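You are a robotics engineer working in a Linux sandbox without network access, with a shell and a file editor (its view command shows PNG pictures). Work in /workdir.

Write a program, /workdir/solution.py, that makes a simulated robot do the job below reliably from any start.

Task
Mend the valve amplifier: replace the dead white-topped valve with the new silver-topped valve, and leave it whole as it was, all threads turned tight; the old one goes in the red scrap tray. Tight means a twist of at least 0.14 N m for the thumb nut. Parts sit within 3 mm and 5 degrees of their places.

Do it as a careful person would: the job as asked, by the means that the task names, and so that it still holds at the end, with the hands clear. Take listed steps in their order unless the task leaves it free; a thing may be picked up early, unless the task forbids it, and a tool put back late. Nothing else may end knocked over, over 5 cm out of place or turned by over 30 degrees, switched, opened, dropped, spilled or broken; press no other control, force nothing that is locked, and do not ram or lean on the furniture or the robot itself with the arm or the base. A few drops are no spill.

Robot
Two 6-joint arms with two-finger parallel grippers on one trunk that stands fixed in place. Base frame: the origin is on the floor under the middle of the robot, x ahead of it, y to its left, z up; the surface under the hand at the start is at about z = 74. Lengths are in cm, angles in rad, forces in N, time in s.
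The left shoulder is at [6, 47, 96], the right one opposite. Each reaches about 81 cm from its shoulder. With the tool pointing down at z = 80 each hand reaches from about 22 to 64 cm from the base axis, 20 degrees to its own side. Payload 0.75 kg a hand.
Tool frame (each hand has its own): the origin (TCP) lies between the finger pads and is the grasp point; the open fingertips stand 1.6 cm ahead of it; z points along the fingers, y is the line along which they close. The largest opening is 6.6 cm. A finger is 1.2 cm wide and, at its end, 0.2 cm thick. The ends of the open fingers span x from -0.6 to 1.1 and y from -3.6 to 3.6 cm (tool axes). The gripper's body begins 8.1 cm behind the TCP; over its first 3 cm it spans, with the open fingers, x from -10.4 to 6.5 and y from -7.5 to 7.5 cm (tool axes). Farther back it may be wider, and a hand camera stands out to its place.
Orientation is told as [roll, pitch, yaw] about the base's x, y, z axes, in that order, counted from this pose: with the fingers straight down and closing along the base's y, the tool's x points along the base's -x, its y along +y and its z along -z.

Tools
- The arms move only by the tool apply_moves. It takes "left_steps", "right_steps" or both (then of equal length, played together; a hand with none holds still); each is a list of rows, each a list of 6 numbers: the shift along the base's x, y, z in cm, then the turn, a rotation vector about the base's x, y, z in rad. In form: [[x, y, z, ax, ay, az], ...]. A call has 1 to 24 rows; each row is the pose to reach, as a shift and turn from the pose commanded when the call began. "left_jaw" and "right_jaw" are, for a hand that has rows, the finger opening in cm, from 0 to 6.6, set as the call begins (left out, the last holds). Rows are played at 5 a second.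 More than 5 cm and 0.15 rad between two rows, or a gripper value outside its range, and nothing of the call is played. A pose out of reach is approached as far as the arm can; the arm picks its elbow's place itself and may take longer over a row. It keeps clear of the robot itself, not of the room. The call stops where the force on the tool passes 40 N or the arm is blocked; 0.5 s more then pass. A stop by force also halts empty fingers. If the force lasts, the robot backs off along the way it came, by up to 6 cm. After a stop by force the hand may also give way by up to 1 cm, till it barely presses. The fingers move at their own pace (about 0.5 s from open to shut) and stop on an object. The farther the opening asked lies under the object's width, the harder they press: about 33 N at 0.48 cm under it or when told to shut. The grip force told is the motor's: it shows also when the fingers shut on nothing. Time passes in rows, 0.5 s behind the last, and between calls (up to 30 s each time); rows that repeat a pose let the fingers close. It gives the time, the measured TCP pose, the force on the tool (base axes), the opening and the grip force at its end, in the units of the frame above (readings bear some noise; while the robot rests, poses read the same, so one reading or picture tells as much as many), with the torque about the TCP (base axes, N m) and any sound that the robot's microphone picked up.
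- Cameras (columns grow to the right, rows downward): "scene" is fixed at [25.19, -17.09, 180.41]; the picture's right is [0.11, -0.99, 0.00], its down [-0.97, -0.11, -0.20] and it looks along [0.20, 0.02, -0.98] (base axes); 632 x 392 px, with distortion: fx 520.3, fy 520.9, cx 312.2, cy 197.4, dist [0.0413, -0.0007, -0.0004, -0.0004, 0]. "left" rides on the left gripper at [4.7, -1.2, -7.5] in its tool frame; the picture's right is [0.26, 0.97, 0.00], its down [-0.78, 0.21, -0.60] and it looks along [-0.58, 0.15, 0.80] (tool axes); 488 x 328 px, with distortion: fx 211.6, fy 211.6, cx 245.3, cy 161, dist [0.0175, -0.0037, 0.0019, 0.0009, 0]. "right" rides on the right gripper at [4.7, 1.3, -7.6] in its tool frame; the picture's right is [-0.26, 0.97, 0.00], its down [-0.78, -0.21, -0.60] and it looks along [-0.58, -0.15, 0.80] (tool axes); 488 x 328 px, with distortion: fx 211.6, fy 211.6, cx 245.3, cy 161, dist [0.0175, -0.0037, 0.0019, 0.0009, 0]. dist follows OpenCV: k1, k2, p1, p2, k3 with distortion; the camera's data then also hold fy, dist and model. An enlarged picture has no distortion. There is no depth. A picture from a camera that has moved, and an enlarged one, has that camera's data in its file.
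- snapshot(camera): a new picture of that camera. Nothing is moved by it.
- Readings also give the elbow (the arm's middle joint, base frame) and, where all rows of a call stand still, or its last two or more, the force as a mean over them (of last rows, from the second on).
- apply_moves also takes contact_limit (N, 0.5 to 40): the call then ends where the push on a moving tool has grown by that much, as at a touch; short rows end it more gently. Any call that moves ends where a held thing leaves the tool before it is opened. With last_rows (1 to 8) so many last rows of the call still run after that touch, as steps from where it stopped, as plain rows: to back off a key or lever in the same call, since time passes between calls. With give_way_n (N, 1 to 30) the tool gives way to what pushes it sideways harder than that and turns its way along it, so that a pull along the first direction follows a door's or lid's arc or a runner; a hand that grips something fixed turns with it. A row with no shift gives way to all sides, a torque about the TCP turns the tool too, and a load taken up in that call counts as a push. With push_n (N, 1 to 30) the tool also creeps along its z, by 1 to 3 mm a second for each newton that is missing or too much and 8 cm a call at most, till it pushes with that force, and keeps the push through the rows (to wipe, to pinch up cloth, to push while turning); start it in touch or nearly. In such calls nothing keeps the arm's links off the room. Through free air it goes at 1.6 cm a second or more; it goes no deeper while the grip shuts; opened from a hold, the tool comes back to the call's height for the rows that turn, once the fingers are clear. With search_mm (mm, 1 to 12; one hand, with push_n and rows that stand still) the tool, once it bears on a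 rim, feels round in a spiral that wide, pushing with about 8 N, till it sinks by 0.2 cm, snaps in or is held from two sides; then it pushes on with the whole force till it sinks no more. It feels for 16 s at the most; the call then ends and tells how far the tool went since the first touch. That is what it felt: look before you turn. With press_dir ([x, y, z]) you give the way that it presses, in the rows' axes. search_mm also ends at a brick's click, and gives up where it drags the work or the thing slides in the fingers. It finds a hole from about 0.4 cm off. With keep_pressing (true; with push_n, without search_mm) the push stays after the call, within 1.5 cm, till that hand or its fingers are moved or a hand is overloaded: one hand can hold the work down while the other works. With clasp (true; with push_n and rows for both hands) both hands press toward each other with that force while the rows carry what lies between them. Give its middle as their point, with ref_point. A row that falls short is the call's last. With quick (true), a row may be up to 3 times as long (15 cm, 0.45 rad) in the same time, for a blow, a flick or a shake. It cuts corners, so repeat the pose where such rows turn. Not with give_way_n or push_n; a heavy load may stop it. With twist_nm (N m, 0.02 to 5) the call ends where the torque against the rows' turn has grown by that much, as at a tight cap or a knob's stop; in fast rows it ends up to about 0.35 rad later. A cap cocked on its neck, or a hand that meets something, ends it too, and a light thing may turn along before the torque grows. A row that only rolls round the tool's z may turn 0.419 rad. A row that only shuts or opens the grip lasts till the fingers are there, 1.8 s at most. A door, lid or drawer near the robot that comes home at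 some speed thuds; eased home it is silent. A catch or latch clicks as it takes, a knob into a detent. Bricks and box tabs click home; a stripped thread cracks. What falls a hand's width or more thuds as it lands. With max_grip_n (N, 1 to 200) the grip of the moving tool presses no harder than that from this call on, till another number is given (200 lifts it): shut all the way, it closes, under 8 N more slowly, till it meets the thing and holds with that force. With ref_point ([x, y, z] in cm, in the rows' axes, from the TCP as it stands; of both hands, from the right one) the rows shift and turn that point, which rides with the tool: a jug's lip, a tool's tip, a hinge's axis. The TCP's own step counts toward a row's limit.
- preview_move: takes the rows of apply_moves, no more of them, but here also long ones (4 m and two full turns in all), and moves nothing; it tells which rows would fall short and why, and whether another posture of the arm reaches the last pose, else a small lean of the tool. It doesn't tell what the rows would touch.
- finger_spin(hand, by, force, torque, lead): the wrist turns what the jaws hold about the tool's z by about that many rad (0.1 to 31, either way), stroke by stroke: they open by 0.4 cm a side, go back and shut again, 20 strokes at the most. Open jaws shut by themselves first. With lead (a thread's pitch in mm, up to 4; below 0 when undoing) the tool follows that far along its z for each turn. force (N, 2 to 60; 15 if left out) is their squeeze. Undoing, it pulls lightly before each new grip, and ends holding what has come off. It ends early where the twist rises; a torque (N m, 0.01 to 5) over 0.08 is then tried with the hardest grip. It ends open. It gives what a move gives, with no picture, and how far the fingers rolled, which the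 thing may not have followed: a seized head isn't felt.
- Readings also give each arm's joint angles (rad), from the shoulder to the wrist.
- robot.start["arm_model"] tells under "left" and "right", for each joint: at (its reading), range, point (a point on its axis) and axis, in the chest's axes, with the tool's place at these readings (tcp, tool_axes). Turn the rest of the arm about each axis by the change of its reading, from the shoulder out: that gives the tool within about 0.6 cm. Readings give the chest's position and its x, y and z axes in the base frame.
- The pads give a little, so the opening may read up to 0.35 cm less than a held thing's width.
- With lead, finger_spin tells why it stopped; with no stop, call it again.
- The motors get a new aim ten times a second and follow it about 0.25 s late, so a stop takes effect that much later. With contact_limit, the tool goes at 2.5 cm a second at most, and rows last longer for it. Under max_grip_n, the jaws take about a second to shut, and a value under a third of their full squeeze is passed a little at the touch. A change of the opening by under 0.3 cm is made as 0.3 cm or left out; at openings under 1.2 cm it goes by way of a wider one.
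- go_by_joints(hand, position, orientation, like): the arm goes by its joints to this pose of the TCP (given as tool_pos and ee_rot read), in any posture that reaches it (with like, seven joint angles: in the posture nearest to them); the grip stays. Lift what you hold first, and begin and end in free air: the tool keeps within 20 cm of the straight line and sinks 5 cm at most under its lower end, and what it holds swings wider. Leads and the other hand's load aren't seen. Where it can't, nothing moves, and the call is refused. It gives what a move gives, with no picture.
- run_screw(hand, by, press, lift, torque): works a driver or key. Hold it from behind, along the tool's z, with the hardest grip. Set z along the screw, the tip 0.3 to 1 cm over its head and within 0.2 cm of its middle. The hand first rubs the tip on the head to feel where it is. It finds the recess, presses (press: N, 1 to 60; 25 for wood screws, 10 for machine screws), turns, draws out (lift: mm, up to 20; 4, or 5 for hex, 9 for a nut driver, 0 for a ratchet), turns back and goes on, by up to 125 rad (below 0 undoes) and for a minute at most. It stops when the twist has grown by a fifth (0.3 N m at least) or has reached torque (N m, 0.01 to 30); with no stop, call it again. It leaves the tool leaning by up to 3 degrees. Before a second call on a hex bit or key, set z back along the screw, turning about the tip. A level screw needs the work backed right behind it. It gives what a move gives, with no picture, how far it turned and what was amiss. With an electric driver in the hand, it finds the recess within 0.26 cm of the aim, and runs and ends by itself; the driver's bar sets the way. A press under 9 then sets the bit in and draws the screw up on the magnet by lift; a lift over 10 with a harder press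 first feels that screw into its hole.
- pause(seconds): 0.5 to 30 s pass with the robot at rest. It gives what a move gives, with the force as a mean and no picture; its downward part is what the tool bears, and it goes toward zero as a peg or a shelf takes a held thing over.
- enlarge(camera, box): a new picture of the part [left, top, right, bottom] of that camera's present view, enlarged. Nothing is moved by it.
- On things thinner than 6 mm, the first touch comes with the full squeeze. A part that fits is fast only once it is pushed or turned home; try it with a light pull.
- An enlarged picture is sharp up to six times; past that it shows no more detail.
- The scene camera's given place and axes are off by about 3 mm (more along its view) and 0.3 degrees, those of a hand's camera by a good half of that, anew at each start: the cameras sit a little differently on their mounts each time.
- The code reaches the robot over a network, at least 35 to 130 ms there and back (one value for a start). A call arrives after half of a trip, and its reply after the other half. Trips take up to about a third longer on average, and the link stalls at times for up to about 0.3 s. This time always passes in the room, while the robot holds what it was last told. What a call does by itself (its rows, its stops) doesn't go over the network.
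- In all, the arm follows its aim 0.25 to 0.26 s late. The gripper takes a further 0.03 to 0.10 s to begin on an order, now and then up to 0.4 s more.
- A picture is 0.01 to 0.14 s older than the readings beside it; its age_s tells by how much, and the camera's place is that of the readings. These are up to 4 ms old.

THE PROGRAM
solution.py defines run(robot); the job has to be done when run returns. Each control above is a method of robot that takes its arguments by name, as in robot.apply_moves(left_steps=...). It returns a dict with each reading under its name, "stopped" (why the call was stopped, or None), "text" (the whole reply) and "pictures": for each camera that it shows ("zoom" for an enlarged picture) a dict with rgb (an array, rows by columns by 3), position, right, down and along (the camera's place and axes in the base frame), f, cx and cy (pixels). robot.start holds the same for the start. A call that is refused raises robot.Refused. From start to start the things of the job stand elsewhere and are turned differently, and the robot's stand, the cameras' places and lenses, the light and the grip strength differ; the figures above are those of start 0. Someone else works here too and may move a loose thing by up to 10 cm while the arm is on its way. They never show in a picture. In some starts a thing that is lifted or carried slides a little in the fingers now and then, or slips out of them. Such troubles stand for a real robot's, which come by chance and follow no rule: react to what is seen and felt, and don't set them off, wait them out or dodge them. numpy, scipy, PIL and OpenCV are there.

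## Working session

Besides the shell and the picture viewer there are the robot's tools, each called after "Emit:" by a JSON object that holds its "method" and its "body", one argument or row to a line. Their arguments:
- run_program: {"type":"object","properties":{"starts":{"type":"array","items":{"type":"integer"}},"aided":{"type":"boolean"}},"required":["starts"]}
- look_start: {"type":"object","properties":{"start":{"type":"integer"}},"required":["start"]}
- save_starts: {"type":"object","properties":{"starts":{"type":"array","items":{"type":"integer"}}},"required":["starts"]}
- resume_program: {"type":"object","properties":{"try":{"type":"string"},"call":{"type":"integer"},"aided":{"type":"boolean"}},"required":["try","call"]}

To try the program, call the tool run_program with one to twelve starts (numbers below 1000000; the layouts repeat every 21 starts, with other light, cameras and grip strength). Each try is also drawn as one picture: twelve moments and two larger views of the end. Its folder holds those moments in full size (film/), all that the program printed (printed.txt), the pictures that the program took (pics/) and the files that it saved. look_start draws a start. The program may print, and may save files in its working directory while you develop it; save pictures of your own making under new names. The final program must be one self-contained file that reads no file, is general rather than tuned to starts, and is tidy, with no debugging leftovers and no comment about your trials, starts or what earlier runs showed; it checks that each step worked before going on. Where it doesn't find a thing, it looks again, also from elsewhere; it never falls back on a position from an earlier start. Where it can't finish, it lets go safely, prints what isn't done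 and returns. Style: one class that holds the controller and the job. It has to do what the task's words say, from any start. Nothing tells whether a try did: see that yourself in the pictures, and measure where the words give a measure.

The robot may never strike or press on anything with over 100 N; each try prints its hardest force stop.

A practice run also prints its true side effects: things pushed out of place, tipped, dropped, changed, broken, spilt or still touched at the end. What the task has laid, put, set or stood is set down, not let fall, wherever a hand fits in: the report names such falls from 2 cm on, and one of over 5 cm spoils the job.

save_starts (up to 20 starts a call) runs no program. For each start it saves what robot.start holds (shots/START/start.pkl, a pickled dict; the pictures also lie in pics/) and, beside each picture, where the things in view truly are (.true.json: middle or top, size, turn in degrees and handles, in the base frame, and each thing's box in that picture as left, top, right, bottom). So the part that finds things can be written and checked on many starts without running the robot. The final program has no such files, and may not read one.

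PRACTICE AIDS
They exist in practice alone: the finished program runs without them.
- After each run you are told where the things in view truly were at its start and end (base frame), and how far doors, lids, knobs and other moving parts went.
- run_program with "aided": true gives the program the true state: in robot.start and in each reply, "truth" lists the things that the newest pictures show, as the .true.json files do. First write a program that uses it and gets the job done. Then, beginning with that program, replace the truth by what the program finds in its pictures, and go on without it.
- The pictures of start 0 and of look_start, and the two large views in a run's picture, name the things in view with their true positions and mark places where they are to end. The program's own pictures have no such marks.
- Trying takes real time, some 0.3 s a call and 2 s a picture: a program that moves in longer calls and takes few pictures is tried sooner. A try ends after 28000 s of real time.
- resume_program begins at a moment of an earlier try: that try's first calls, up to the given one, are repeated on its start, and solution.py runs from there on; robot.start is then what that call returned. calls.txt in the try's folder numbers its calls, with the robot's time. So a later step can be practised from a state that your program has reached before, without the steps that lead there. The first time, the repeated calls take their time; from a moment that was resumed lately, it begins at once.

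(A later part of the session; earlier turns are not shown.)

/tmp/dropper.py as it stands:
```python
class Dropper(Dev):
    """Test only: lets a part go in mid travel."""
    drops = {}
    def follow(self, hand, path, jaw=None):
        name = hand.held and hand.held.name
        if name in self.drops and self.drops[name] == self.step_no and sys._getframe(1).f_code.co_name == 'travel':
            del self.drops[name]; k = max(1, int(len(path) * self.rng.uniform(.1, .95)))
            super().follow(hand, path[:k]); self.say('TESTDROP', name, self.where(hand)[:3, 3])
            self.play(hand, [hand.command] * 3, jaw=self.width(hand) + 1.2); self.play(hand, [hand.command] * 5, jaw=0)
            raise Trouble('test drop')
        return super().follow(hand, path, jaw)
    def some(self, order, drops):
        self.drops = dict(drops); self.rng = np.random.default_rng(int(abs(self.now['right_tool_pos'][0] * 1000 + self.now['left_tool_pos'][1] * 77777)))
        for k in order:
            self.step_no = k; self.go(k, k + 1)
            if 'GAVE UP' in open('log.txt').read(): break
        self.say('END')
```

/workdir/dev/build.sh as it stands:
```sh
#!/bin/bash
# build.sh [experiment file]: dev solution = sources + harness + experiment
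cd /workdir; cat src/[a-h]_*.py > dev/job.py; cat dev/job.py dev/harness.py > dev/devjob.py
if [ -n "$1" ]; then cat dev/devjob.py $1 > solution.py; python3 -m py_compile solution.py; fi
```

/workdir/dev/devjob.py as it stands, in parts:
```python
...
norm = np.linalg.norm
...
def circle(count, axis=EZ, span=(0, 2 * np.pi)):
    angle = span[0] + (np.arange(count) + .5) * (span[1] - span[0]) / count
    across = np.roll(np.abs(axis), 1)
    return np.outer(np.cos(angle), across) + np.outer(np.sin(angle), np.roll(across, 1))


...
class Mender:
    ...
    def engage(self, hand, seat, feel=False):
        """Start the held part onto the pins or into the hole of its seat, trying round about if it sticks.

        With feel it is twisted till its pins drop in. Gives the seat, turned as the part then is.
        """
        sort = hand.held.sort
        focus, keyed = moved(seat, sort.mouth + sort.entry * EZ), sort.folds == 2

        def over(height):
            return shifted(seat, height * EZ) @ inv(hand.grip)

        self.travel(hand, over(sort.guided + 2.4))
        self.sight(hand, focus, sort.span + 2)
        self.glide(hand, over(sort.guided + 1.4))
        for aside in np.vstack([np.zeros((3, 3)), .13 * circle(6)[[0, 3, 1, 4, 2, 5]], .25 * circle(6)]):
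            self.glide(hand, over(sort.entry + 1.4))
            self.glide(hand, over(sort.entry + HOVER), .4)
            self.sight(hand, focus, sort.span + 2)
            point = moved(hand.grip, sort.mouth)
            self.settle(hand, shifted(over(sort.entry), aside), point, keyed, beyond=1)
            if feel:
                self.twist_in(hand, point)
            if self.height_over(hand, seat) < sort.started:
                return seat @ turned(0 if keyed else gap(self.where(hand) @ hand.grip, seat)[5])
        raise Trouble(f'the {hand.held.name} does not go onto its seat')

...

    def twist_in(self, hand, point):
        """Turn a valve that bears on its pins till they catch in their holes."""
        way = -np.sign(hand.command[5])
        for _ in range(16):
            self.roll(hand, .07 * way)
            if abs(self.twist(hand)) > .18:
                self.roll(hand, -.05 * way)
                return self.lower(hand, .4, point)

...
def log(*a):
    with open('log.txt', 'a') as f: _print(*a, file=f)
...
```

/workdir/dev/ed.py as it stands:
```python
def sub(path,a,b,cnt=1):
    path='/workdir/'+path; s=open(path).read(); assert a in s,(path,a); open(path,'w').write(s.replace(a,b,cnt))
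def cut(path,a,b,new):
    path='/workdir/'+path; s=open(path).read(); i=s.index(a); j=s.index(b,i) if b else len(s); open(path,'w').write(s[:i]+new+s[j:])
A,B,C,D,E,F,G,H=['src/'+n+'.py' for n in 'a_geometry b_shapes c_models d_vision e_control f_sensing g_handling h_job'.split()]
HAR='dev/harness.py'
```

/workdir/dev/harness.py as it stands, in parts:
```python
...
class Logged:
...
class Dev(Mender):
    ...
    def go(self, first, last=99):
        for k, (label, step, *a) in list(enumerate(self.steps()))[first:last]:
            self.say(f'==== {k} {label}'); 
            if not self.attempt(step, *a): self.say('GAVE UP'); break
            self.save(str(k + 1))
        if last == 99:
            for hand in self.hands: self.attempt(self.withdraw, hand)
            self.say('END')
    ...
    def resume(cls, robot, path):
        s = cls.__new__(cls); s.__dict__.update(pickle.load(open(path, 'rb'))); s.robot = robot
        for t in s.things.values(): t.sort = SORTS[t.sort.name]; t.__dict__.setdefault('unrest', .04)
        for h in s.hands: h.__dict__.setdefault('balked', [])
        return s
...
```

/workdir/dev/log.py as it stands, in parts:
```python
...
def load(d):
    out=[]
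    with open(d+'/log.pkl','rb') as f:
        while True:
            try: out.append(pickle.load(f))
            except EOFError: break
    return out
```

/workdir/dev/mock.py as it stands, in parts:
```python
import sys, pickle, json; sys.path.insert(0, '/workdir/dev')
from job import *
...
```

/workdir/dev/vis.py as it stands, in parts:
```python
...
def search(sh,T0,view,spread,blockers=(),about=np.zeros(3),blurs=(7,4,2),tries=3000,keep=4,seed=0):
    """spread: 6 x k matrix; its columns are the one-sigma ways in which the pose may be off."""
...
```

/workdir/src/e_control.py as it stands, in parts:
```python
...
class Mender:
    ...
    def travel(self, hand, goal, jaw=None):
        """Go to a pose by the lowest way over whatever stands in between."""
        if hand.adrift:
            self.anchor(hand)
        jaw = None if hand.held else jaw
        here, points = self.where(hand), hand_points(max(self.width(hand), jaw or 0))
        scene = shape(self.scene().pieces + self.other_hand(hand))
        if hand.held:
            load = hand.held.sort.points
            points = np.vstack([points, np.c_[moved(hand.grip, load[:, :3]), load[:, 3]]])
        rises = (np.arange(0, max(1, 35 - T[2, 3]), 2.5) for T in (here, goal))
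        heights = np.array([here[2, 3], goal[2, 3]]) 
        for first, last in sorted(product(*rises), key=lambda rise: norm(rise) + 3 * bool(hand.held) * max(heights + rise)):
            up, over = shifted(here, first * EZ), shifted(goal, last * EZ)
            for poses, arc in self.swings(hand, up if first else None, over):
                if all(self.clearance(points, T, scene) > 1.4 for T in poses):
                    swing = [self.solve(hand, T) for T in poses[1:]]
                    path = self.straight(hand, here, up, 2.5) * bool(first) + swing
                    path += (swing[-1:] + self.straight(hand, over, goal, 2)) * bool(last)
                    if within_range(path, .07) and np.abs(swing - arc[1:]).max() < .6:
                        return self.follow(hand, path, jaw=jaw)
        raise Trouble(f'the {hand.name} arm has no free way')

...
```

View /tmp/m.png

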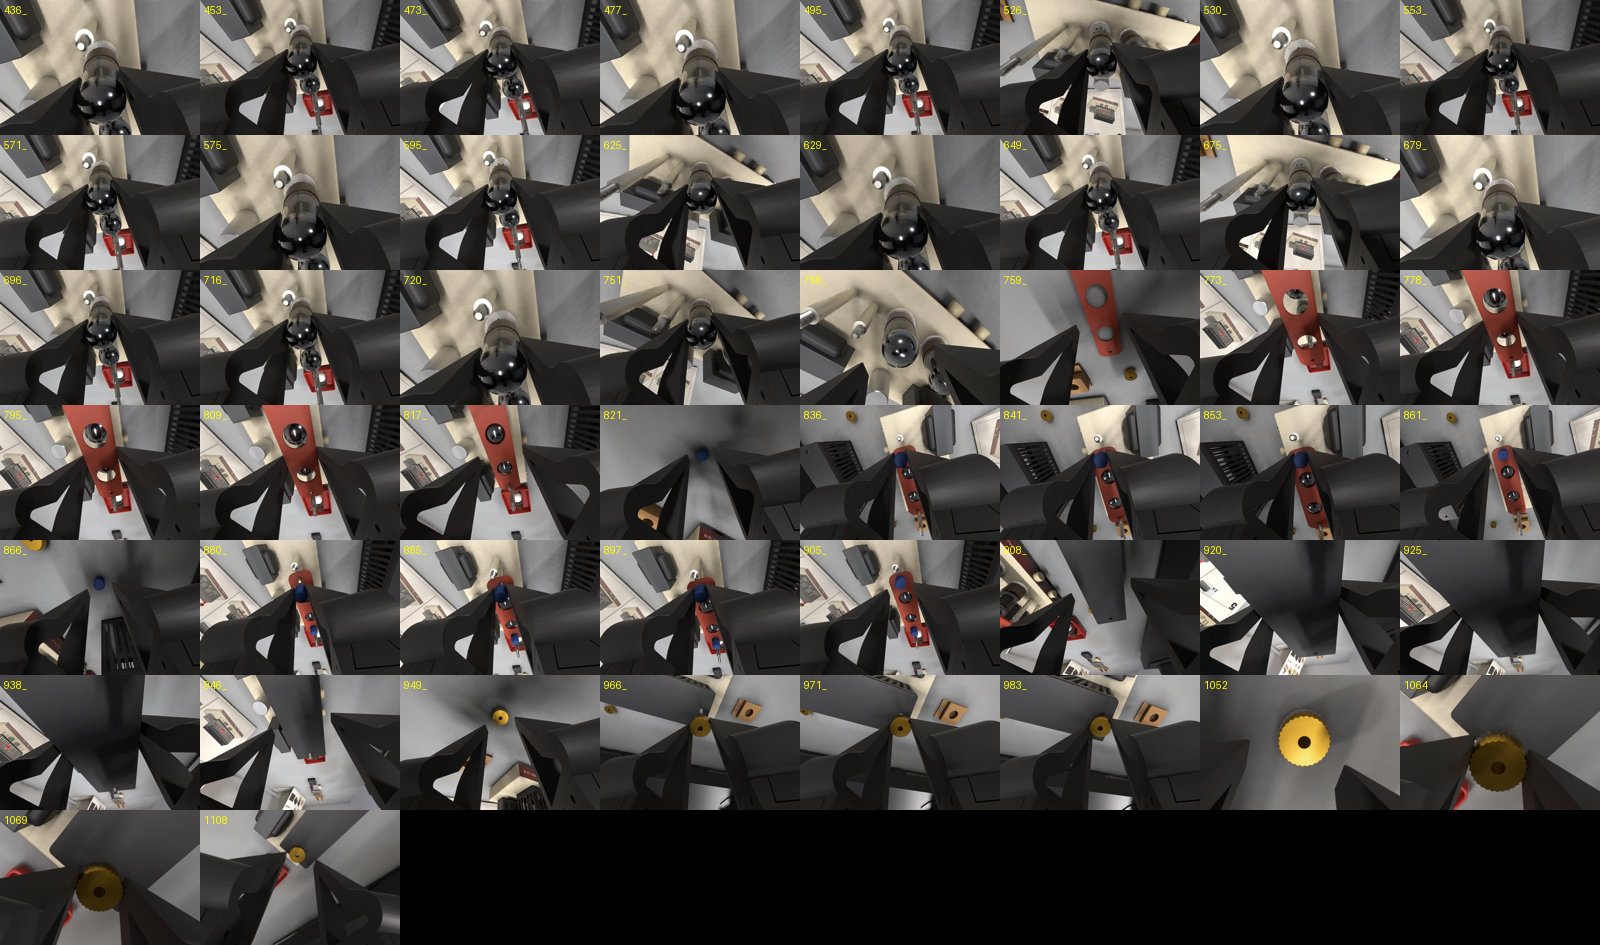

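```bash
cd /workdir; for d in runs/04[345]* runs/052* runs/057*; do [ -f $d/log.txt ] && awk -v d=$(basename $d) '/====/{on=($0 ~ /==== 10 /)} on && /height new valve/ {s=s " " $7} END {if (s) print d, s}' $d/log.txt; done; grep -n "def twist_in" -A12 dev/harness.py
```

```text
043_start105  1.29 0.71 0.20
043_start106  0.33 0.21
043_start107  0.91 0.16
043_start108  0.66 0.07
043_start109  0.30 0.16
043_start110  0.20 0.10
043_start111  1.02 1.02 1.61 1.60 0.75 0.15
043_start112  0.23 0.28
043_start113  0.29 0.18
043_start114  1.08 1.04 1.06 1.05 1.06 1.03 1.04 1.54 1.04 1.05 0.96 0.90 0.11
043_start115  0.32 0.27
043_start116  0.29 0.13
044_start117  0.25 0.13
044_start118  0.51 0.18
044_start119  1.58 0.36 0.20
044_start120  0.31 0.15
044_start121  0.52 0.17
044_start122  0.23 0.08
044_start124  0.43 0.16
044_start125  0.55 0.13
044_start126  1.27 0.38 0.15
044_start131  1.49 0.18 0.11
044_start137  0.56 0.16
045_start138  1.51 0.30 0.19
045_start139  0.36 0.13
045_start140  0.65 0.16
045_start141  1.56 0.50 0.23
045_start142  0.28 0.19
045_start143  0.41 0.16
045_start144  0.89 0.19
045_start145  1.58 0.22 0.13
045_start146  1.01 0.64 0.14
045_start147  0.56 0.22
045_start148  0.50 0.16
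045_start149  1.62 0.55 0.17
052_start150  0.62 0.17
052_start151  0.36 0.17
052_start152  1.53 0.40 0.19
052_start153  0.30 0.15
052_start154  1.19 1.20 1.20 1.23 1.19 1.22 1.25 0.82 0.20
052_start155  0.56 0.26
052_start156  0.23 0.11
052_start157  0.26 0.13
052_start158  1.11 0.44 -0.16
052_start159  0.50 0.13
052_start160  1.53 0.31 0.16
052_start165  1.55 0.37 0.18
057_start164  0.55 0.03
```

```bash
cd /workdir; awk '/==== 10 /{f=1} /==== 11 /{f=0} f' runs/052_start154/log.txt | grep "settled\|height\|inspect" | cut -c1-130 | head -44
```

```text
  settled [0.   0.05 0.05] [-3.9 -1.7  0.9]
  v67 inspect new valve 0.70 n133 [0.07 0.   0.03] [ 0.2 -0.6  0. ] 
  v69 inspect new valve 0.64 n145 [0.01 0.   0.03] [0.2 0.4 0. ] 
  settled [-0.05 -0.   -0.34] [-6.1 -4.4  9.1]
  v70 inspect new valve 0.67 n69 [0.01 0.   0.04] [0.1 0.7 0. ] 
[582s c393] height new valve seen 1.19 joints [-0.01 -0.05  1.07] force [-1.1  0.5 13.1]
  v72 inspect new valve 0.65 n142 [0.01 0.   0.06] [0.1 0.2 0. ] 
  settled [ 0.   -0.04 -0.26] [-7.7 -8.9  7.3]
  v73 inspect new valve 0.70 n67 [0.01 0.   0.03] [0.1 0.4 0. ] 
[595s c408] height new valve seen 1.20 joints [-0.02 -0.    1.17] force [-6.6 -6.2 12.5]
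  v75 inspect new valve 0.64 n145 [0.   0.   0.02] [0.1 0.6 0. ] 
  settled [-0.   -0.04 -0.22] [-6.2 -7.5  6.2]
  v76 inspect new valve 0.68 n66 [0.01 0.   0.03] [0.1 0.4 0. ] 
[612s c427] height new valve seen 1.20 joints [ 0.03 -0.06  1.21] force [-7.9 -6.2 11.6]
  v78 inspect new valve 0.64 n142 [-0.01 -0.    0.05] [0.1 0.2 0. ] 
  settled [-0.08 -0.08 -0.21] [-9.8 -8.   9.4]
  v79 inspect new valve 0.69 n70 [0.01 0.   0.03] [0.1 0.7 0. ] 
[628s c445] height new valve seen 1.23 joints [0.09 0.03 1.24] force [-2.3 -1.8 13.4]
  v81 inspect new valve 0.66 n147 [0.   0.   0.05] [0.1 0.5 0. ] 
  settled [ 0.11  0.03 -0.22] [-0.9 -2.2  9.1]
  v82 inspect new valve 0.68 n69 [0.01 0.01 0.04] [0.1 0.5 0. ] 
[648s c466] height new valve seen 1.19 joints [ 0.01 -0.04  1.19] force [-7.9 -6.2 11.3]
  v84 inspect new valve 0.66 n147 [0.01 0.   0.01] [ 0.   0.6 -0. ] 
  settled [-0.06 -0.15 -0.2 ] [ 1.5  1.  13.8]
  v85 inspect new valve 0.68 n70 [0.01 0.   0.02] [0.1 0.6 0. ] 
[660s c480] height new valve seen 1.22 joints [-0.05 -0.03  1.19] force [-2.3 -2.1 14.1]
  v87 inspect new valve 0.65 n144 [0.01 0.   0.04] [0.1 0.3 0. ] 
  settled [ 0.02  0.09 -0.27] [-7.2 -5.7  9.1]
  v88 inspect new valve 0.70 n70 [ 0.01 -0.    0.01] [0.  0.5 0. ] 
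[673s c494] height new valve seen 1.25 joints [ 0.04 -0.04  1.19] force [ 6.2  3.7 14.9]
  v90 inspect new valve 0.67 n142 [0.01 0.01 0.01] [0.2 0.2 0. ] 
  settled [ 0.09 -0.1  -0.1 ] [ 0.9 -0.6  8.3]
  v91 inspect new valve 0.74 n69 [ 0.05 -0.01  0.03] [ 0.2 -1.3 -0. ] 
[699s c524] height new valve seen 0.82 joints [-0.09 -0.14  0.79] force [ 7.3  3.9 10.1]
  v92 inspect new valve 0.73 n68 [ 0.05  0.   -0.01] [ 0.2 -1.3  0. ] 
[704s c528] height new valve seen 0.20 joints [ 0.03 -0.05  0.23] force [ 5.2  4.5 22.9]
```

```bash
cd /workdir; cat > dev/twists.py <<'E'
import pickle,sys,numpy as np
np.set_printoptions(precision=2,suppress=True,linewidth=220)
for run in sys.argv[1:]:
    f=open(f'/workdir/runs/{run}/log.pkl','rb'); last=None; seq=[]; print(run)
    while True:
        try: n,name,k,r=pickle.load(f)
        except Exception: break
        if name=='apply_moves': before,last=last,r
        if name=='note' and 'play' in k:
            if 'twist_in' in k['by']:
                if not seq: z0=before['right_tool_pos'][2]; seq.append(f"c{n} q6 {before['right_joint angles'][6]:.2f} Fz {before['right_contact_force'][2]:.0f}:")
                seq.append(f"{'L' if 'lower' in k['by'] else ''}{last['right_torque'][2]:.2f}/{last['right_tool_pos'][2]-z0:.2f}/{last['right_contact_force'][2]:.0f}")
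            elif seq: print('  ',' '.join(seq)); seq=[]
E
python3 dev/twists.py 052_start154 043_start114 052_start150 052_start151 052_start153 052_start156
```

```text
052_start154
   c390 q6 -0.89 Fz 9: 0.24/0.03/10 0.00/0.02/9 L0.06/0.01/13
   c405 q6 -0.89 Fz 7: 0.25/0.03/12 0.02/0.02/8 L0.03/0.01/12
   c423 q6 -0.90 Fz 6: 0.21/0.01/13 0.00/-0.01/8 L0.04/-0.01/10 L0.09/-0.02/12
   c442 q6 -0.89 Fz 9: 0.29/0.04/14 0.01/0.03/10 L0.03/0.03/13
   c462 q6 -0.89 Fz 9: 0.29/0.03/10 0.02/0.02/7 L-0.01/0.02/10 L0.10/0.01/11
   c477 q6 -0.89 Fz 14: 0.33/0.02/13 0.02/0.02/12 L0.00/0.01/14
   c491 q6 -0.89 Fz 9: 0.21/0.04/9 -0.01/0.03/16 L-0.03/0.03/15
   c511 q6 -0.89 Fz 8: 0.03/0.00/8 0.03/0.00/6 0.11/0.00/7 0.02/0.00/7 0.13/0.00/10 -0.02/-0.09/5 0.00/-0.16/6 -0.01/-0.32/4 0.16/-0.40/4 0.74/-0.41/3 0.41/-0.40/2 L0.39/-0.41/6 L0.42/-0.42/10
043_start114
   c343 q6 -0.85 Fz 7: 0.36/0.05/8 0.09/0.05/8 L0.08/0.04/10 L0.09/0.04/12
   c362 q6 -0.85 Fz 6: 0.44/0.03/11 0.07/0.04/7 L0.09/0.02/12 L0.11/0.02/11
   c381 q6 -0.85 Fz 6: 0.33/0.05/8 0.01/0.04/8 L0.12/0.02/9 L0.13/0.02/13
   c401 q6 -0.85 Fz 6: 0.47/0.02/9 0.06/0.03/7 L0.10/0.02/7 L0.15/0.02/10
   c420 q6 -0.85 Fz 5: 0.35/0.05/6 0.04/0.06/8 L0.05/0.05/10 L0.08/0.04/14
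   c441 q6 -0.86 Fz 4: 0.28/0.04/6 0.00/0.01/4 L0.07/0.00/6 L0.06/-0.01/8
   c459 q6 -0.86 Fz 5: 0.48/0.02/10 0.11/0.03/9 L0.12/0.03/9 L0.05/0.03/12
   c477 q6 -0.84 Fz 13: 0.04/0.01/9 0.06/0.01/9 0.05/0.01/12 0.03/0.02/11 0.03/0.02/9 0.10/0.02/11 0.02/0.01/11 0.03/0.01/11 0.10/0.02/11 0.04/0.00/10 0.03/0.00/11 0.04/0.01/10 0.06/0.00/10 0.02/0.00/11 0.02/0.01/9 0.03/0.01/11
   c510 q6 -0.86 Fz 7: 0.46/0.03/11 0.09/0.02/10 L0.11/0.02/9 L0.08/0.01/15
   c531 q6 -0.85 Fz 9: 0.45/0.02/13 0.08/0.03/10 L0.03/0.02/14
   c549 q6 -0.85 Fz 6: 0.40/0.00/11 0.06/0.01/6 L0.02/0.01/8 L0.01/0.00/11
   c565 q6 -0.86 Fz 7: 0.39/0.04/9 0.10/0.03/9 L0.09/0.02/9 L0.10/0.02/12
052_start150
   c416 q6 -0.68 Fz 2: 0.10/-0.26/2 0.57/-0.27/4 0.07/-0.27/4 L0.08/-0.29/2 L0.04/-0.37/3
052_start151
   c423 q6 -0.77 Fz 5: -0.03/-0.10/8 0.02/-0.36/2 0.44/-0.52/2 0.04/-0.55/2 L0.01/-0.60/3 L0.00/-0.75/2
052_start153
   c386 q6 -0.82 Fz 0: 0.27/-0.03/3 0.00/-0.07/2 L0.02/-0.21/3 L0.05/-0.39/2
052_start156
   c367 q6 -0.83 Fz 4: 0.44/-0.12/3 0.05/-0.12/2 L0.06/-0.26/5 L0.07/-0.51/2
```

```bash
cd /workdir; python3 - <<'E'
import sys; sys.path.insert(0,'/workdir/dev')
from ed import *
sub(E, '''        heights = np.array([here[2, 3], goal[2, 3]]) 
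        for first, last in sorted(product(*rises), key=lambda rise: norm(rise) + 3 * bool(hand.held) * max(heights + rise)):
''', '''        heights, care = np.array([here[2, 3], goal[2, 3]]), 3 * bool(hand.held)
        for first, last in sorted(product(*rises), key=lambda rise: norm(rise) + care * max(heights + rise)):
''')
sub(E, '"""Go to a pose by the lowest way over whatever stands in between."""', '"""Go to a pose by a short way over whatever stands in between, and with a load by the lowest one."""')
sub(G, '''        for aside in np.vstack([np.zeros((3, 3)), .13 * circle(6)[[0, 3, 1, 4, 2, 5]], .25 * circle(6)]):
''', '''        for k, aside in enumerate(np.vstack([np.zeros((3, 3)), .13 * circle(6)[[0, 3, 1, 4, 2, 5]], .25 * circle(6)])):
''')
sub(G, "self.twist_in(hand, point)\n", "self.twist_in(hand, point, np.sign(hand.command[5]) * (-1) ** (k + 1))\n")
sub(G, '''    def twist_in(self, hand, point):
        """Turn a valve that bears on its pins till they catch in their holes."""
        way = -np.sign(hand.command[5])
''', '''    def twist_in(self, hand, point, way):
        """Turn a valve that bears on its pins till they catch in their holes."""
''')
sub(G, "With feel it is twisted till its pins drop in. Gives the seat, turned as the part then is.", "With feel it is twisted, each way in turn, till its pins drop in. Gives the seat, turned as the part then is.")
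E
awk 'length>120' src/*.py; grep -n "def resume" -A14 dev/harness.py; grep "CHECKPOINT 10" runs/052_start154/log.txt runs/043_start114/log.txt; cat > /tmp/x.py <<'E'

def run(robot):
    Dev.resume(Logged(robot), '/workdir/runs/052_start154/state_10.pkl').go(10, 11)
E
dev/build.sh /tmp/x.py
```

```text
127:    def resume(cls, robot, path):
128-        s = cls.__new__(cls); s.__dict__.update(pickle.load(open(path, 'rb'))); s.robot = robot
129-        for t in s.things.values(): t.sort = SORTS[t.sort.name]; t.__dict__.setdefault('unrest', .04)
130-        for h in s.hands: h.__dict__.setdefault('balked', [])
131-        return s
132-    def true(self, *words):
133-        for t in self.robot.truth or []:
134-            if any(w in t['name'] for w in words): log('     truth', t['name'], np.array(t['centre']) - self.bench()[:3, 3], t.get('yaw'), t.get('tilt'))
runs/052_start154/log.txt:[536s c354] CHECKPOINT 10
runs/043_start114/log.txt:[514s c314] CHECKPOINT 10
```

Emit:
{"method": "resume_program", "body": {
  "try": "052_start154",
  "call": 354
}}

```text
start 154: the program ran to its end; ended at 605 s after 69 calls; force stops 0; side effects: none; picture: runs/058_start154/film.png
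truly, at the start (base frame, cm): valve cage middle [45.7, -10.0, 82.6], turned -90.0 degrees; silver-topped valve middle [45.7, -7.6, 81.1], turned -90.0 degrees; silver-topped valve middle [54.4, -34.1, 75.5], turned -67.0 degrees; thumb nut middle [45.7, -2.2, 88.2], turned -90.0 degrees; thumb nut middle [45.7, -17.8, 88.2], turned -90.0 degrees; dead white-topped valve middle [45.7, -12.4, 81.1], turned -90.0 degrees; amp scrap top [46.0, 13.2, 74.4], turned -90.0 degrees; red scrap tray middle [46.0, 13.2, 75.4], turned -90.0 degrees; amplifier chassis middle [47.9, -10.0, 81.3], turned -90.0 degrees
truly, at the end (base frame, cm): valve retainer middle [36.9, -43.0, 74.2], turned -91.0 degrees; valve cage middle [28.2, -8.4, 78.9], turned -89.0 degrees; silver-topped valve middle [45.4, -7.7, 81.1], turned -89.0 degrees; silver-topped valve middle [45.5, -12.5, 81.1], turned 2.0 degrees; push-on cap middle [29.1, -30.2, 74.8], turned -135.0 degrees; push-on cap middle [29.3, -25.1, 74.8], turned -90.0 degrees; thumb nut middle [34.5, -25.8, 74.7], turned -155.0 degrees; thumb nut middle [34.1, -31.0, 74.7], turned -178.0 degrees; dead white-topped valve middle [45.6, 13.0, 75.9], turned 180.0 degrees; amp scrap top [46.0, 13.2, 74.4], turned -90.0 degrees; amplifier chassis middle [47.7, -10.1, 81.3], turned -89.0 degrees; red scrap tray middle [46.0, 13.2, 75.4], turned -90.0 degrees; amplifier leaflet middle [76.5, -9.9, 87.3], turned -89.0 degrees; pickup cover middle [51.5, 46.5, 74.9], turned -90.0 degrees; cream coil middle [47.5, 59.0, 74.6], turned -86.0 degrees; black coil middle [54.0, 59.0, 74.6], turned -93.0 degrees
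```

```bash
cd /workdir; d=$(ls runs | tail -1); grep "settled\|height" runs/$d/log.txt | cut -c1-130; python3 dev/twists.py $d; sed -i 's/052_start154/043_start114/' /tmp/x.py; dev/build.sh /tmp/x.py
```

```text
  settled [-0.05 -0.2   0.06] [-0.8  0.1  3.1]
  settled [ 0.04 -0.03 -0.43] [-8.3 -7.3  4.7]
[579s c394] height new valve seen 1.03 joints [ 0.07 -0.01  1.08] force [-2.1 -2.9 10.7]
  settled [ 0.08 -0.09 -0.4 ] [-6.1 -6.1  5. ]
[596s c414] height new valve seen 0.31 joints [-0.01 -0.18  0.32] force [-3.7 -2.9  2.1]
[601s c418] height new valve seen 0.21 joints [0.13 0.06 0.06] force [-2.8 -2.3 23.7]
058_start154
   c36 q6 -0.89 Fz 5: 0.47/0.03/10 0.03/0.04/6 L0.10/0.02/8 L0.12/0.02/11
   c55 q6 -0.89 Fz 5: -0.06/-0.15/4 -0.34/-0.28/7 -0.04/-0.33/3 L-0.06/-0.40/4 L-0.06/-0.63/2
```

Emit:
{"method": "resume_program", "body": {
  "try": "043_start114",
  "call": 314
}}

```text
start 114: the program ran to its end; ended at 588 s after 69 calls; force stops 0; side effects: none; picture: runs/059_start114/film.png
truly, at the start (base frame, cm): valve cage middle [45.7, -10.0, 82.6], turned -90.0 degrees; silver-topped valve middle [45.7, -7.6, 81.1], turned -90.0 degrees; silver-topped valve middle [51.1, -30.2, 75.5], turned -52.0 degrees; thumb nut middle [45.7, -2.2, 88.2], turned -90.0 degrees; thumb nut middle [45.7, -17.8, 88.2], turned -90.0 degrees; dead white-topped valve middle [45.7, -12.4, 81.1], turned -90.0 degrees; amp scrap top [46.0, 13.2, 74.4], turned -90.0 degrees; amplifier chassis middle [48.0, -10.0, 81.3], turned -90.0 degrees; red scrap tray middle [46.0, 13.2, 75.4], turned -90.0 degrees
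truly, at the end (base frame, cm): valve retainer middle [33.2, -42.8, 74.2], turned -90.0 degrees; valve cage middle [28.5, -8.2, 78.9], turned -90.0 degrees; silver-topped valve middle [45.7, -7.6, 81.1], turned -90.0 degrees; silver-topped valve middle [45.7, -12.4, 81.1], turned 0.0 degrees; push-on cap middle [28.2, -28.3, 74.8], turned -135.0 degrees; thumb nut middle [33.3, -26.1, 74.7], turned -155.0 degrees; thumb nut middle [33.1, -31.4, 74.7], turned -134.0 degrees; dead white-topped valve middle [45.6, 13.1, 75.9], turned -177.0 degrees; amp scrap top [46.0, 13.2, 74.4], turned -90.0 degrees; amplifier chassis middle [47.9, -10.0, 81.3], turned -90.0 degrees; amplifier leaflet middle [73.0, -19.1, 87.3], turned -90.0 degrees; red scrap tray middle [46.0, 13.2, 75.4], turned -90.0 degrees; pickup cover middle [51.5, 46.5, 74.9], turned -90.0 degrees; cream coil middle [47.5, 59.0, 74.6], turned -86.0 degrees; black coil middle [54.0, 59.0, 74.6], turned -93.0 degrees
```

```bash
cd /workdir; d=$(ls runs | tail -1); grep "settled\|height" runs/$d/log.txt | cut -c1-130; python3 dev/twists.py $d
```

```text
  settled [0.18 0.01 0.29] [1.2 0.8 4.2]
  settled [-0.04 -0.07 -0.38] [-9.9 -8.2  5.4]
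[560s c353] height new valve seen 1.13 joints [ 0.01 -0.03  1.08] force [ 4.2  2.6 12.3]
  settled [-0.04 -0.04 -0.23] [-6.4 -7.2  3.3]
[578s c374] height new valve seen 0.61 joints [-0.08 -0.18  0.62] force [-0.6  0.1  3.1]
[583s c378] height new valve seen 0.16 joints [-0.08 -0.17  0.08] force [ 4.   4.  25.2]
059_start114
   c36 q6 -0.85 Fz 5: 0.33/0.05/9 0.07/0.04/6 L0.08/0.02/12
   c55 q6 -0.85 Fz 3: -0.02/-0.12/2 -0.24/-0.16/2 -0.03/-0.22/-0 L-0.05/-0.25/3 L-0.02/-0.42/3
```

```bash
cd /workdir; python3 - <<'E'
import glob,re,collections,numpy as np
H=collections.defaultdict(list)
for p in sorted(glob.glob('runs/04[345]*/log.txt')+glob.glob('runs/05[27]*/log.txt')):
    step=None; cur=collections.defaultdict(list)
    for l in open(p):
        m=re.search(r'==== (\d+)',l)
        if m: step=int(m[1])
        m=re.search(r'height (.*) seen (\S+)',l)
        if m: cur[step].append(float(m[2]))
    for s,v in cur.items(): H[s].append((p.split('/')[1],v))
for s in sorted(H):
    n=collections.Counter(len(v) for _,v in H[s]); last=[v[-1] for _,v in H[s]]
    print(s, sorted(n.items()), 'last', np.percentile(last,[0,10,50,90,100]).round(2))
    for r,v in H[s]:
        if len(v)>=4 and s!=10: print('      ',r,v)
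E
```

```text
1 [(2, 34), (3, 9), (4, 3), (5, 3)] last [0.03 0.05 0.07 0.09 0.11]
       044_start122 [0.93, 1.12, 1.12, 0.49, 0.11]
       044_start124 [1.09, 1.09, 0.72, 0.07]
       044_start137 [1.11, 1.07, 0.68, 0.08]
       045_start140 [1.1, 1.08, 0.95, 0.7, 0.08]
       045_start141 [1.07, 1.09, 1.08, 0.68, 0.05]
       045_start144 [1.08, 1.05, 0.47, 0.07]
2 [(1, 49)] last [2.17 2.32 2.48 2.63 2.78]
3 [(1, 49)] last [1.6  2.24 2.71 3.08 3.35]
10 [(2, 32), (3, 13), (6, 1), (9, 1), (13, 1)] last [-0.16  0.11  0.16  0.21  0.28]
11 [(2, 38), (3, 4), (4, 2), (5, 1), (6, 2)] last [-0.05 -0.02  0.03  0.04  0.06]
       043_start105 [1.55, 1.55, 0.76, 0.03]
       043_start110 [1.58, 1.56, 1.6, 0.15, 0.04]
       045_start142 [1.21, 1.26, 1.55, 1.53, 0.4, 0.01]
       045_start147 [1.57, 1.55, 1.57, 1.57, 1.09, -0.02]
       052_start151 [1.54, 1.35, 0.2, 0.02]
12 [(2, 44), (3, 3)] last [-0.23 -0.16 -0.08  0.04  0.08]
13 [(2, 38), (3, 7), (4, 1), (7, 1)] last [-0.24 -0.17 -0.12 -0.02  0.07]
       043_start112 [1.08, 2.96, 0.36, 0.07]
       044_start131 [1.13, 1.13, 1.1, 1.12, 1.13, 0.56, -0.06]
14 [(2, 43), (3, 2), (4, 1), (5, 1)] last [-0.12 -0.04  0.04  0.09  0.13]
       043_start106 [0.95, 0.87, 0.71, 0.03]
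       043_start111 [1.24, 1.18, 1.32, 0.7, 0.06]
15 [(1, 44), (2, 2), (3, 1)] last [-0.01  0.09  0.46  0.57  0.69]
16 [(1, 38), (2, 6), (3, 2), (4, 1)] last [0.34 0.39 0.49 0.62 0.84]
       043_start114 [1.15, 1.04, 0.97, 0.58]
```

```bash
cd /workdir; cat /tmp/dropper.py > /tmp/x.py; cat >> /tmp/x.py <<'E'

def run(robot):
    Dropper(Logged(robot)).some([0, 1, 2, 3, 15, 16], {'new valve': 1, 'right nut': 2, 'left nut': 3})
E
dev/build.sh /tmp/x.py; timeout 500 python3 /tmp/t1.py | cut -c1-150 | grep -c OK
```

```text
20
```

Emit:
{"method": "run_program", "body": {
  "starts": [9,13,17,19,4,11],
  "aided": true
}}

```text
start 9: the program ran to its end; ended at 1245 s after 533 calls; force stops 0; side effects: none; picture: runs/060_start9/film.png
truly, at the start (base frame, cm): valve cage middle [45.7, -10.0, 82.6], turned -90.0 degrees; silver-topped valve middle [45.7, -7.6, 81.1], turned -90.0 degrees; silver-topped valve middle [51.1, -30.2, 75.5], turned -52.0 degrees; thumb nut middle [45.7, -2.2, 88.2], turned -90.0 degrees; thumb nut middle [45.7, -17.8, 88.2], turned -90.0 degrees; dead white-topped valve middle [45.7, -12.4, 81.1], turned -90.0 degrees; amp scrap top [46.0, 13.2, 74.4], turned -90.0 degrees; red scrap tray middle [46.0, 13.2, 75.4], turned -90.0 degrees; amplifier chassis middle [48.0, -10.0, 81.3], turned -90.0 degrees
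truly, at the end (base frame, cm): valve cage middle [45.7, -10.0, 82.6], turned -90.0 degrees; silver-topped valve middle [45.4, -32.0, 79.1], turned -138.0 degrees; thumb nut middle [45.7, -2.2, 88.2], turned -90.0 degrees; thumb nut middle [44.0, -20.6, 78.4], turned -16.0 degrees; dead white-topped valve middle [45.7, -12.4, 81.1], turned -90.0 degrees; amp scrap top [46.0, 13.2, 74.4], turned -90.0 degrees; amplifier chassis middle [47.9, -10.0, 81.3], turned -90.0 degrees; amplifier leaflet middle [73.0, -19.1, 87.3], turned -90.0 degrees; pickup cover middle [51.5, 46.5, 74.9], turned -90.0 degrees; cream coil middle [47.5, 59.0, 74.6], turned -86.0 degrees; red scrap tray middle [46.0, 13.2, 75.4], turned -90.0 degrees; black coil middle [54.0, 59.0, 74.6], turned -93.0 degrees
Trouble: test drop.
Trouble: the new valve is not where it was.
Trouble: test drop.
Trouble: there is no good grip for the right nut.
Trouble: there is no good grip for the right nut.
Trouble: there is no good grip for the right nut.
Trouble: there is no good grip for the right nut.
Trouble: there is no good grip for the right nut.
Trouble: there is no good grip for the right nut.
Trouble: there is no good grip for the right nut.
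Trouble: there is no good grip for the right nut.

start 13: the program ran to its end; ended at 550 s after 330 calls; force stops 0; side effects: none; picture: runs/060_start13/film.png
truly, at the start (base frame, cm): valve cage middle [45.7, -15.0, 82.6], turned -90.0 degrees; silver-topped valve middle [45.7, -12.6, 81.1], turned -90.0 degrees; silver-topped valve middle [53.4, -35.6, 75.5], turned -55.0 degrees; thumb nut middle [45.7, -7.2, 88.2], turned -90.0 degrees; thumb nut middle [45.7, -22.8, 88.2], turned -90.0 degrees; dead white-topped valve middle [45.7, -17.4, 81.1], turned -90.0 degrees; amp scrap top [46.0, 8.2, 74.4], turned -90.0 degrees; red scrap tray middle [46.0, 8.2, 75.4], turned -90.0 degrees; amplifier chassis middle [48.0, -15.0, 81.3], turned -90.0 degrees
truly, at the end (base frame, cm): valve cage middle [45.6, -15.0, 82.6], turned -89.0 degrees; silver-topped valve middle [45.5, -12.6, 81.1], turned -89.0 degrees; silver-topped valve middle [45.5, -37.1, 79.1], turned -91.0 degrees; thumb nut middle [34.2, -30.6, 74.7], turned -75.0 degrees; thumb nut middle [45.6, -30.1, 74.7], turned 157.0 degrees; dead white-topped valve middle [45.6, -17.4, 81.1], turned -89.0 degrees; amp scrap top [46.0, 8.2, 74.4], turned -90.0 degrees; amplifier chassis middle [47.8, -15.0, 81.3], turned -89.0 degrees; pickup cover middle [51.5, 41.5, 74.9], turned -90.0 degrees; cream coil middle [47.5, 54.0, 74.6], turned -86.0 degrees; black coil middle [54.0, 54.0, 74.6], turned -93.0 degrees; amplifier leaflet middle [75.9, -2.2, 87.3], turned -76.0 degrees; red scrap tray middle [46.0, 8.2, 75.4], turned -90.0 degrees
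Trouble: test drop.
Trouble: test drop.
Trouble: test drop.
Trouble: the right nut cannot be reached.
Trouble: the right nut cannot be reached.
Trouble: the right nut cannot be reached.
Trouble: the right nut cannot be reached.
Trouble: the right nut cannot be reached.
Trouble: the right nut cannot be reached.
Trouble: the right nut cannot be reached.
Trouble: the right nut cannot be reached.
Trouble: the right nut cannot be reached.

start 17: the program ran to its end; ended at 3268 s after 3008 calls; force stops 0; side effects: none; picture: runs/060_start17/film.png
truly, at the start (base frame, cm): valve cage middle [45.7, -15.0, 82.6], turned -90.0 degrees; silver-topped valve middle [45.7, -12.6, 81.1], turned -90.0 degrees; silver-topped valve middle [54.9, -38.3, 75.5], turned 155.0 degrees; thumb nut middle [45.7, -7.2, 88.2], turned -90.0 degrees; thumb nut middle [45.7, -22.8, 88.2], turned -90.0 degrees; dead white-topped valve middle [45.7, -17.4, 81.1], turned -90.0 degrees; amp scrap top [46.0, 8.2, 74.4], turned -90.0 degrees; red scrap tray middle [46.0, 8.2, 75.4], turned -90.0 degrees; amplifier chassis middle [47.9, -15.0, 81.3], turned -90.0 degrees
truly, at the end (base frame, cm): valve cage middle [45.7, -15.1, 82.6], turned -90.0 degrees; silver-topped valve middle [45.7, -12.7, 81.1], turned -90.0 degrees; silver-topped valve middle [45.5, -37.1, 79.1], turned -120.0 degrees; thumb nut middle [34.1, -30.7, 74.7], turned -57.0 degrees; thumb nut middle [45.7, -22.9, 88.2], turned -103.0 degrees; dead white-topped valve middle [45.7, -17.5, 81.1], turned -90.0 degrees; amp scrap top [46.0, 8.2, 74.4], turned -90.0 degrees; amplifier chassis middle [47.9, -15.1, 81.3], turned -90.0 degrees; amplifier leaflet middle [71.8, -2.6, 87.3], turned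 -75.0 degrees; red scrap tray middle [46.0, 8.2, 75.4], turned -90.0 degrees; pickup cover middle [51.5, 41.5, 74.9], turned -90.0 degrees; cream coil middle [47.5, 54.0, 74.6], turned -86.0 degrees
Trouble: test drop.
Trouble: test drop.
Trouble: test drop.
Trouble: the right nut does not get tight.
Trouble: the right nut does not get tight.
Trouble: the right nut does not get tight.
Trouble: the right nut does not get tight.
Trouble: the right nut does not get tight.
Trouble: the right nut does not get tight.
Trouble: the right nut does not get tight.
Trouble: the right nut does not get tight.
Trouble: the right nut does not get tight.

start 19: the program ran to its end; ended at 820 s after 524 calls; force stops 0; side effects: none; picture: runs/060_start19/film.png
truly, at the start (base frame, cm): valve cage middle [50.7, -15.0, 82.6], turned -90.0 degrees; silver-topped valve middle [50.7, -12.6, 81.1], turned -90.0 degrees; silver-topped valve middle [35.5, -33.9, 75.5], turned 104.0 degrees; thumb nut middle [50.7, -7.2, 88.2], turned -90.0 degrees; thumb nut middle [50.7, -22.8, 88.2], turned -90.0 degrees; dead white-topped valve middle [50.7, -17.4, 81.1], turned -90.0 degrees; amp scrap top [51.0, 8.2, 74.4], turned -90.0 degrees; red scrap tray middle [51.0, 8.2, 75.4], turned -90.0 degrees; amplifier chassis middle [52.9, -15.0, 81.3], turned -90.0 degrees
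truly, at the end (base frame, cm): valve cage middle [50.6, -15.0, 82.6], turned -89.0 degrees; silver-topped valve middle [50.4, -37.1, 79.1], turned -58.0 degrees; thumb nut middle [50.5, -7.3, 88.2], turned -81.0 degrees; thumb nut middle [50.6, -22.9, 88.2], turned 54.0 degrees; dead white-topped valve middle [50.6, -17.5, 81.1], turned -89.0 degrees; amp scrap top [51.0, 8.2, 74.4], turned -90.0 degrees; amplifier chassis middle [52.8, -15.0, 81.3], turned -89.0 degrees; red scrap tray middle [51.0, 8.2, 75.4], turned -90.0 degrees; amplifier leaflet middle [77.9, -13.5, 87.3], turned -106.0 degrees; cream coil middle [52.5, 54.0, 74.6], turned -86.0 degrees; pickup cover middle [56.5, 41.5, 74.9], turned -90.0 degrees
Trouble: test drop.
Trouble: test drop.
Trouble: the right nut is not where it was.
Trouble: test drop.

start 4: the program ran to its end; ended at 382 s after 258 calls; force stops 0; side effects: amp scrap was pushed out of place; picture: runs/060_start4/film.png
truly, at the start (base frame, cm): valve cage middle [45.7, -5.0, 82.6], turned -90.0 degrees; silver-topped valve middle [54.2, -25.2, 75.5], turned 33.0 degrees; thumb nut middle [45.7, 2.8, 88.2], turned -90.0 degrees; thumb nut middle [45.7, -12.8, 88.2], turned -90.0 degrees; dead white-topped valve middle [45.7, -7.4, 81.1], turned -90.0 degrees; amp scrap top [46.0, 18.2, 74.4], turned -90.0 degrees; amplifier chassis middle [48.0, -5.0, 81.3], turned -90.0 degrees; red scrap tray middle [46.0, 18.2, 75.4], turned -90.0 degrees
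truly, at the end (base frame, cm): valve cage middle [45.7, -5.0, 82.6], turned -90.0 degrees; silver-topped valve middle [67.7, -31.0, 75.5], turned 169.0 degrees; thumb nut middle [45.7, 2.8, 88.2], turned -90.0 degrees; dead white-topped valve middle [45.7, -7.4, 81.1], turned -90.0 degrees; amp scrap top [41.6, 23.0, 74.4], turned -120.0 degrees; red scrap tray middle [41.6, 23.0, 75.4], turned -120.0 degrees; amplifier chassis middle [48.0, -5.0, 81.3], turned -90.0 degrees; pickup cover middle [51.5, 51.5, 74.9], turned -90.0 degrees; amplifier leaflet middle [76.7, 6.3, 87.3], turned -72.0 degrees
Trouble: test drop.
Trouble: the new valve was not found.
Trouble: the new valve was not found.
Trouble: the new valve is not where it was.
Trouble: the new valve is not where it was.
Trouble: the new valve is not where it was.
Trouble: the new valve is not where it was.
Trouble: the new valve is not where it was.
Trouble: the new valve is not where it was.

start 11: the program ran to its end; ended at 650 s after 334 calls; force stops 9, the hardest at 51 N; side effects: none; picture: runs/060_start11/film.png
truly, at the start (base frame, cm): valve cage middle [45.7, -15.0, 82.6], turned -90.0 degrees; silver-topped valve middle [45.7, -12.6, 81.1], turned -90.0 degrees; silver-topped valve middle [57.2, -36.2, 75.5], turned 98.0 degrees; thumb nut middle [45.7, -7.2, 88.2], turned -90.0 degrees; thumb nut middle [45.7, -22.8, 88.2], turned -90.0 degrees; dead white-topped valve middle [45.7, -17.4, 81.1], turned -90.0 degrees; amp scrap top [46.0, 8.2, 74.4], turned -90.0 degrees; red scrap tray middle [46.0, 8.2, 75.4], turned -90.0 degrees; amplifier chassis middle [47.9, -15.0, 81.3], turned -90.0 degrees
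truly, at the end (base frame, cm): valve cage middle [45.7, -15.0, 82.6], turned -90.0 degrees; silver-topped valve middle [45.7, -12.6, 81.1], turned -90.0 degrees; silver-topped valve middle [45.5, -37.1, 79.1], turned -30.0 degrees; thumb nut middle [35.0, -16.2, 74.7], turned -59.0 degrees; thumb nut middle [42.4, -29.2, 74.7], turned -55.0 degrees; dead white-topped valve middle [45.7, -17.4, 81.1], turned -90.0 degrees; amp scrap top [46.0, 8.2, 74.4], turned -90.0 degrees; amplifier chassis middle [47.9, -15.0, 81.3], turned -90.0 degrees; red scrap tray middle [46.0, 8.2, 75.4], turned -90.0 degrees; amplifier leaflet middle [79.4, -26.4, 87.3], turned -98.0 degrees; pickup cover middle [51.5, 41.5, 74.9], turned -90.0 degrees; cream coil middle [47.5, 54.0, 74.6], turned -86.0 degrees; black coil middle [54.0, 54.0, 74.6], turned -93.0 degrees
Trouble: test drop.
Trouble: test drop.
Trouble: test drop.
Trouble: the right arm was stopped (stopped in row 5 (right hand): the force on the tool passed its limit at 46 N (the readings are from after the stop); the commanded pose is now the measured one).
Trouble: the right arm was stopped (stopped in row 5 (right hand): the force on the tool passed its limit at 42 N (the readings are from after the stop); the commanded pose is now the measured one).
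Trouble: the right arm was stopped (stopped in row 5 (right hand): the force on the tool passed its limit at 43 N (the readings are from after the stop); the commanded pose is now the measured one).
Trouble: the right arm was stopped (stopped in row 5 (right hand): the force on the tool passed its limit at 44 N (the readings are from after the stop); the commanded pose is now the measured one).
Trouble: the right arm was stopped (stopped in row 5 (right hand): the force on the tool passed its limit at 51 N (the readings are from after the stop); the commanded pose is now the measured one).
Trouble: the right arm was stopped (stopped in row 5 (right hand): the force on the tool passed its limit at 47 N (the readings are from after the stop); the commanded pose is now the measured one).
Trouble: the right arm was stopped (stopped in row 5 (right hand): the force on the tool passed its limit at 44 N (the readings are from after the stop); the commanded pose is now the measured one).
Trouble: the right arm was stopped (stopped in row 5 (right hand): the force on the tool passed its limit at 43 N (the readings are from after the stop); the commanded pose is now the measured one).
Trouble: the right arm was stopped (stopped in row 5 (right hand): the force on the tool passed its limit at 43 N (the readings are from after the stop); the commanded pose is now the measured one).
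```

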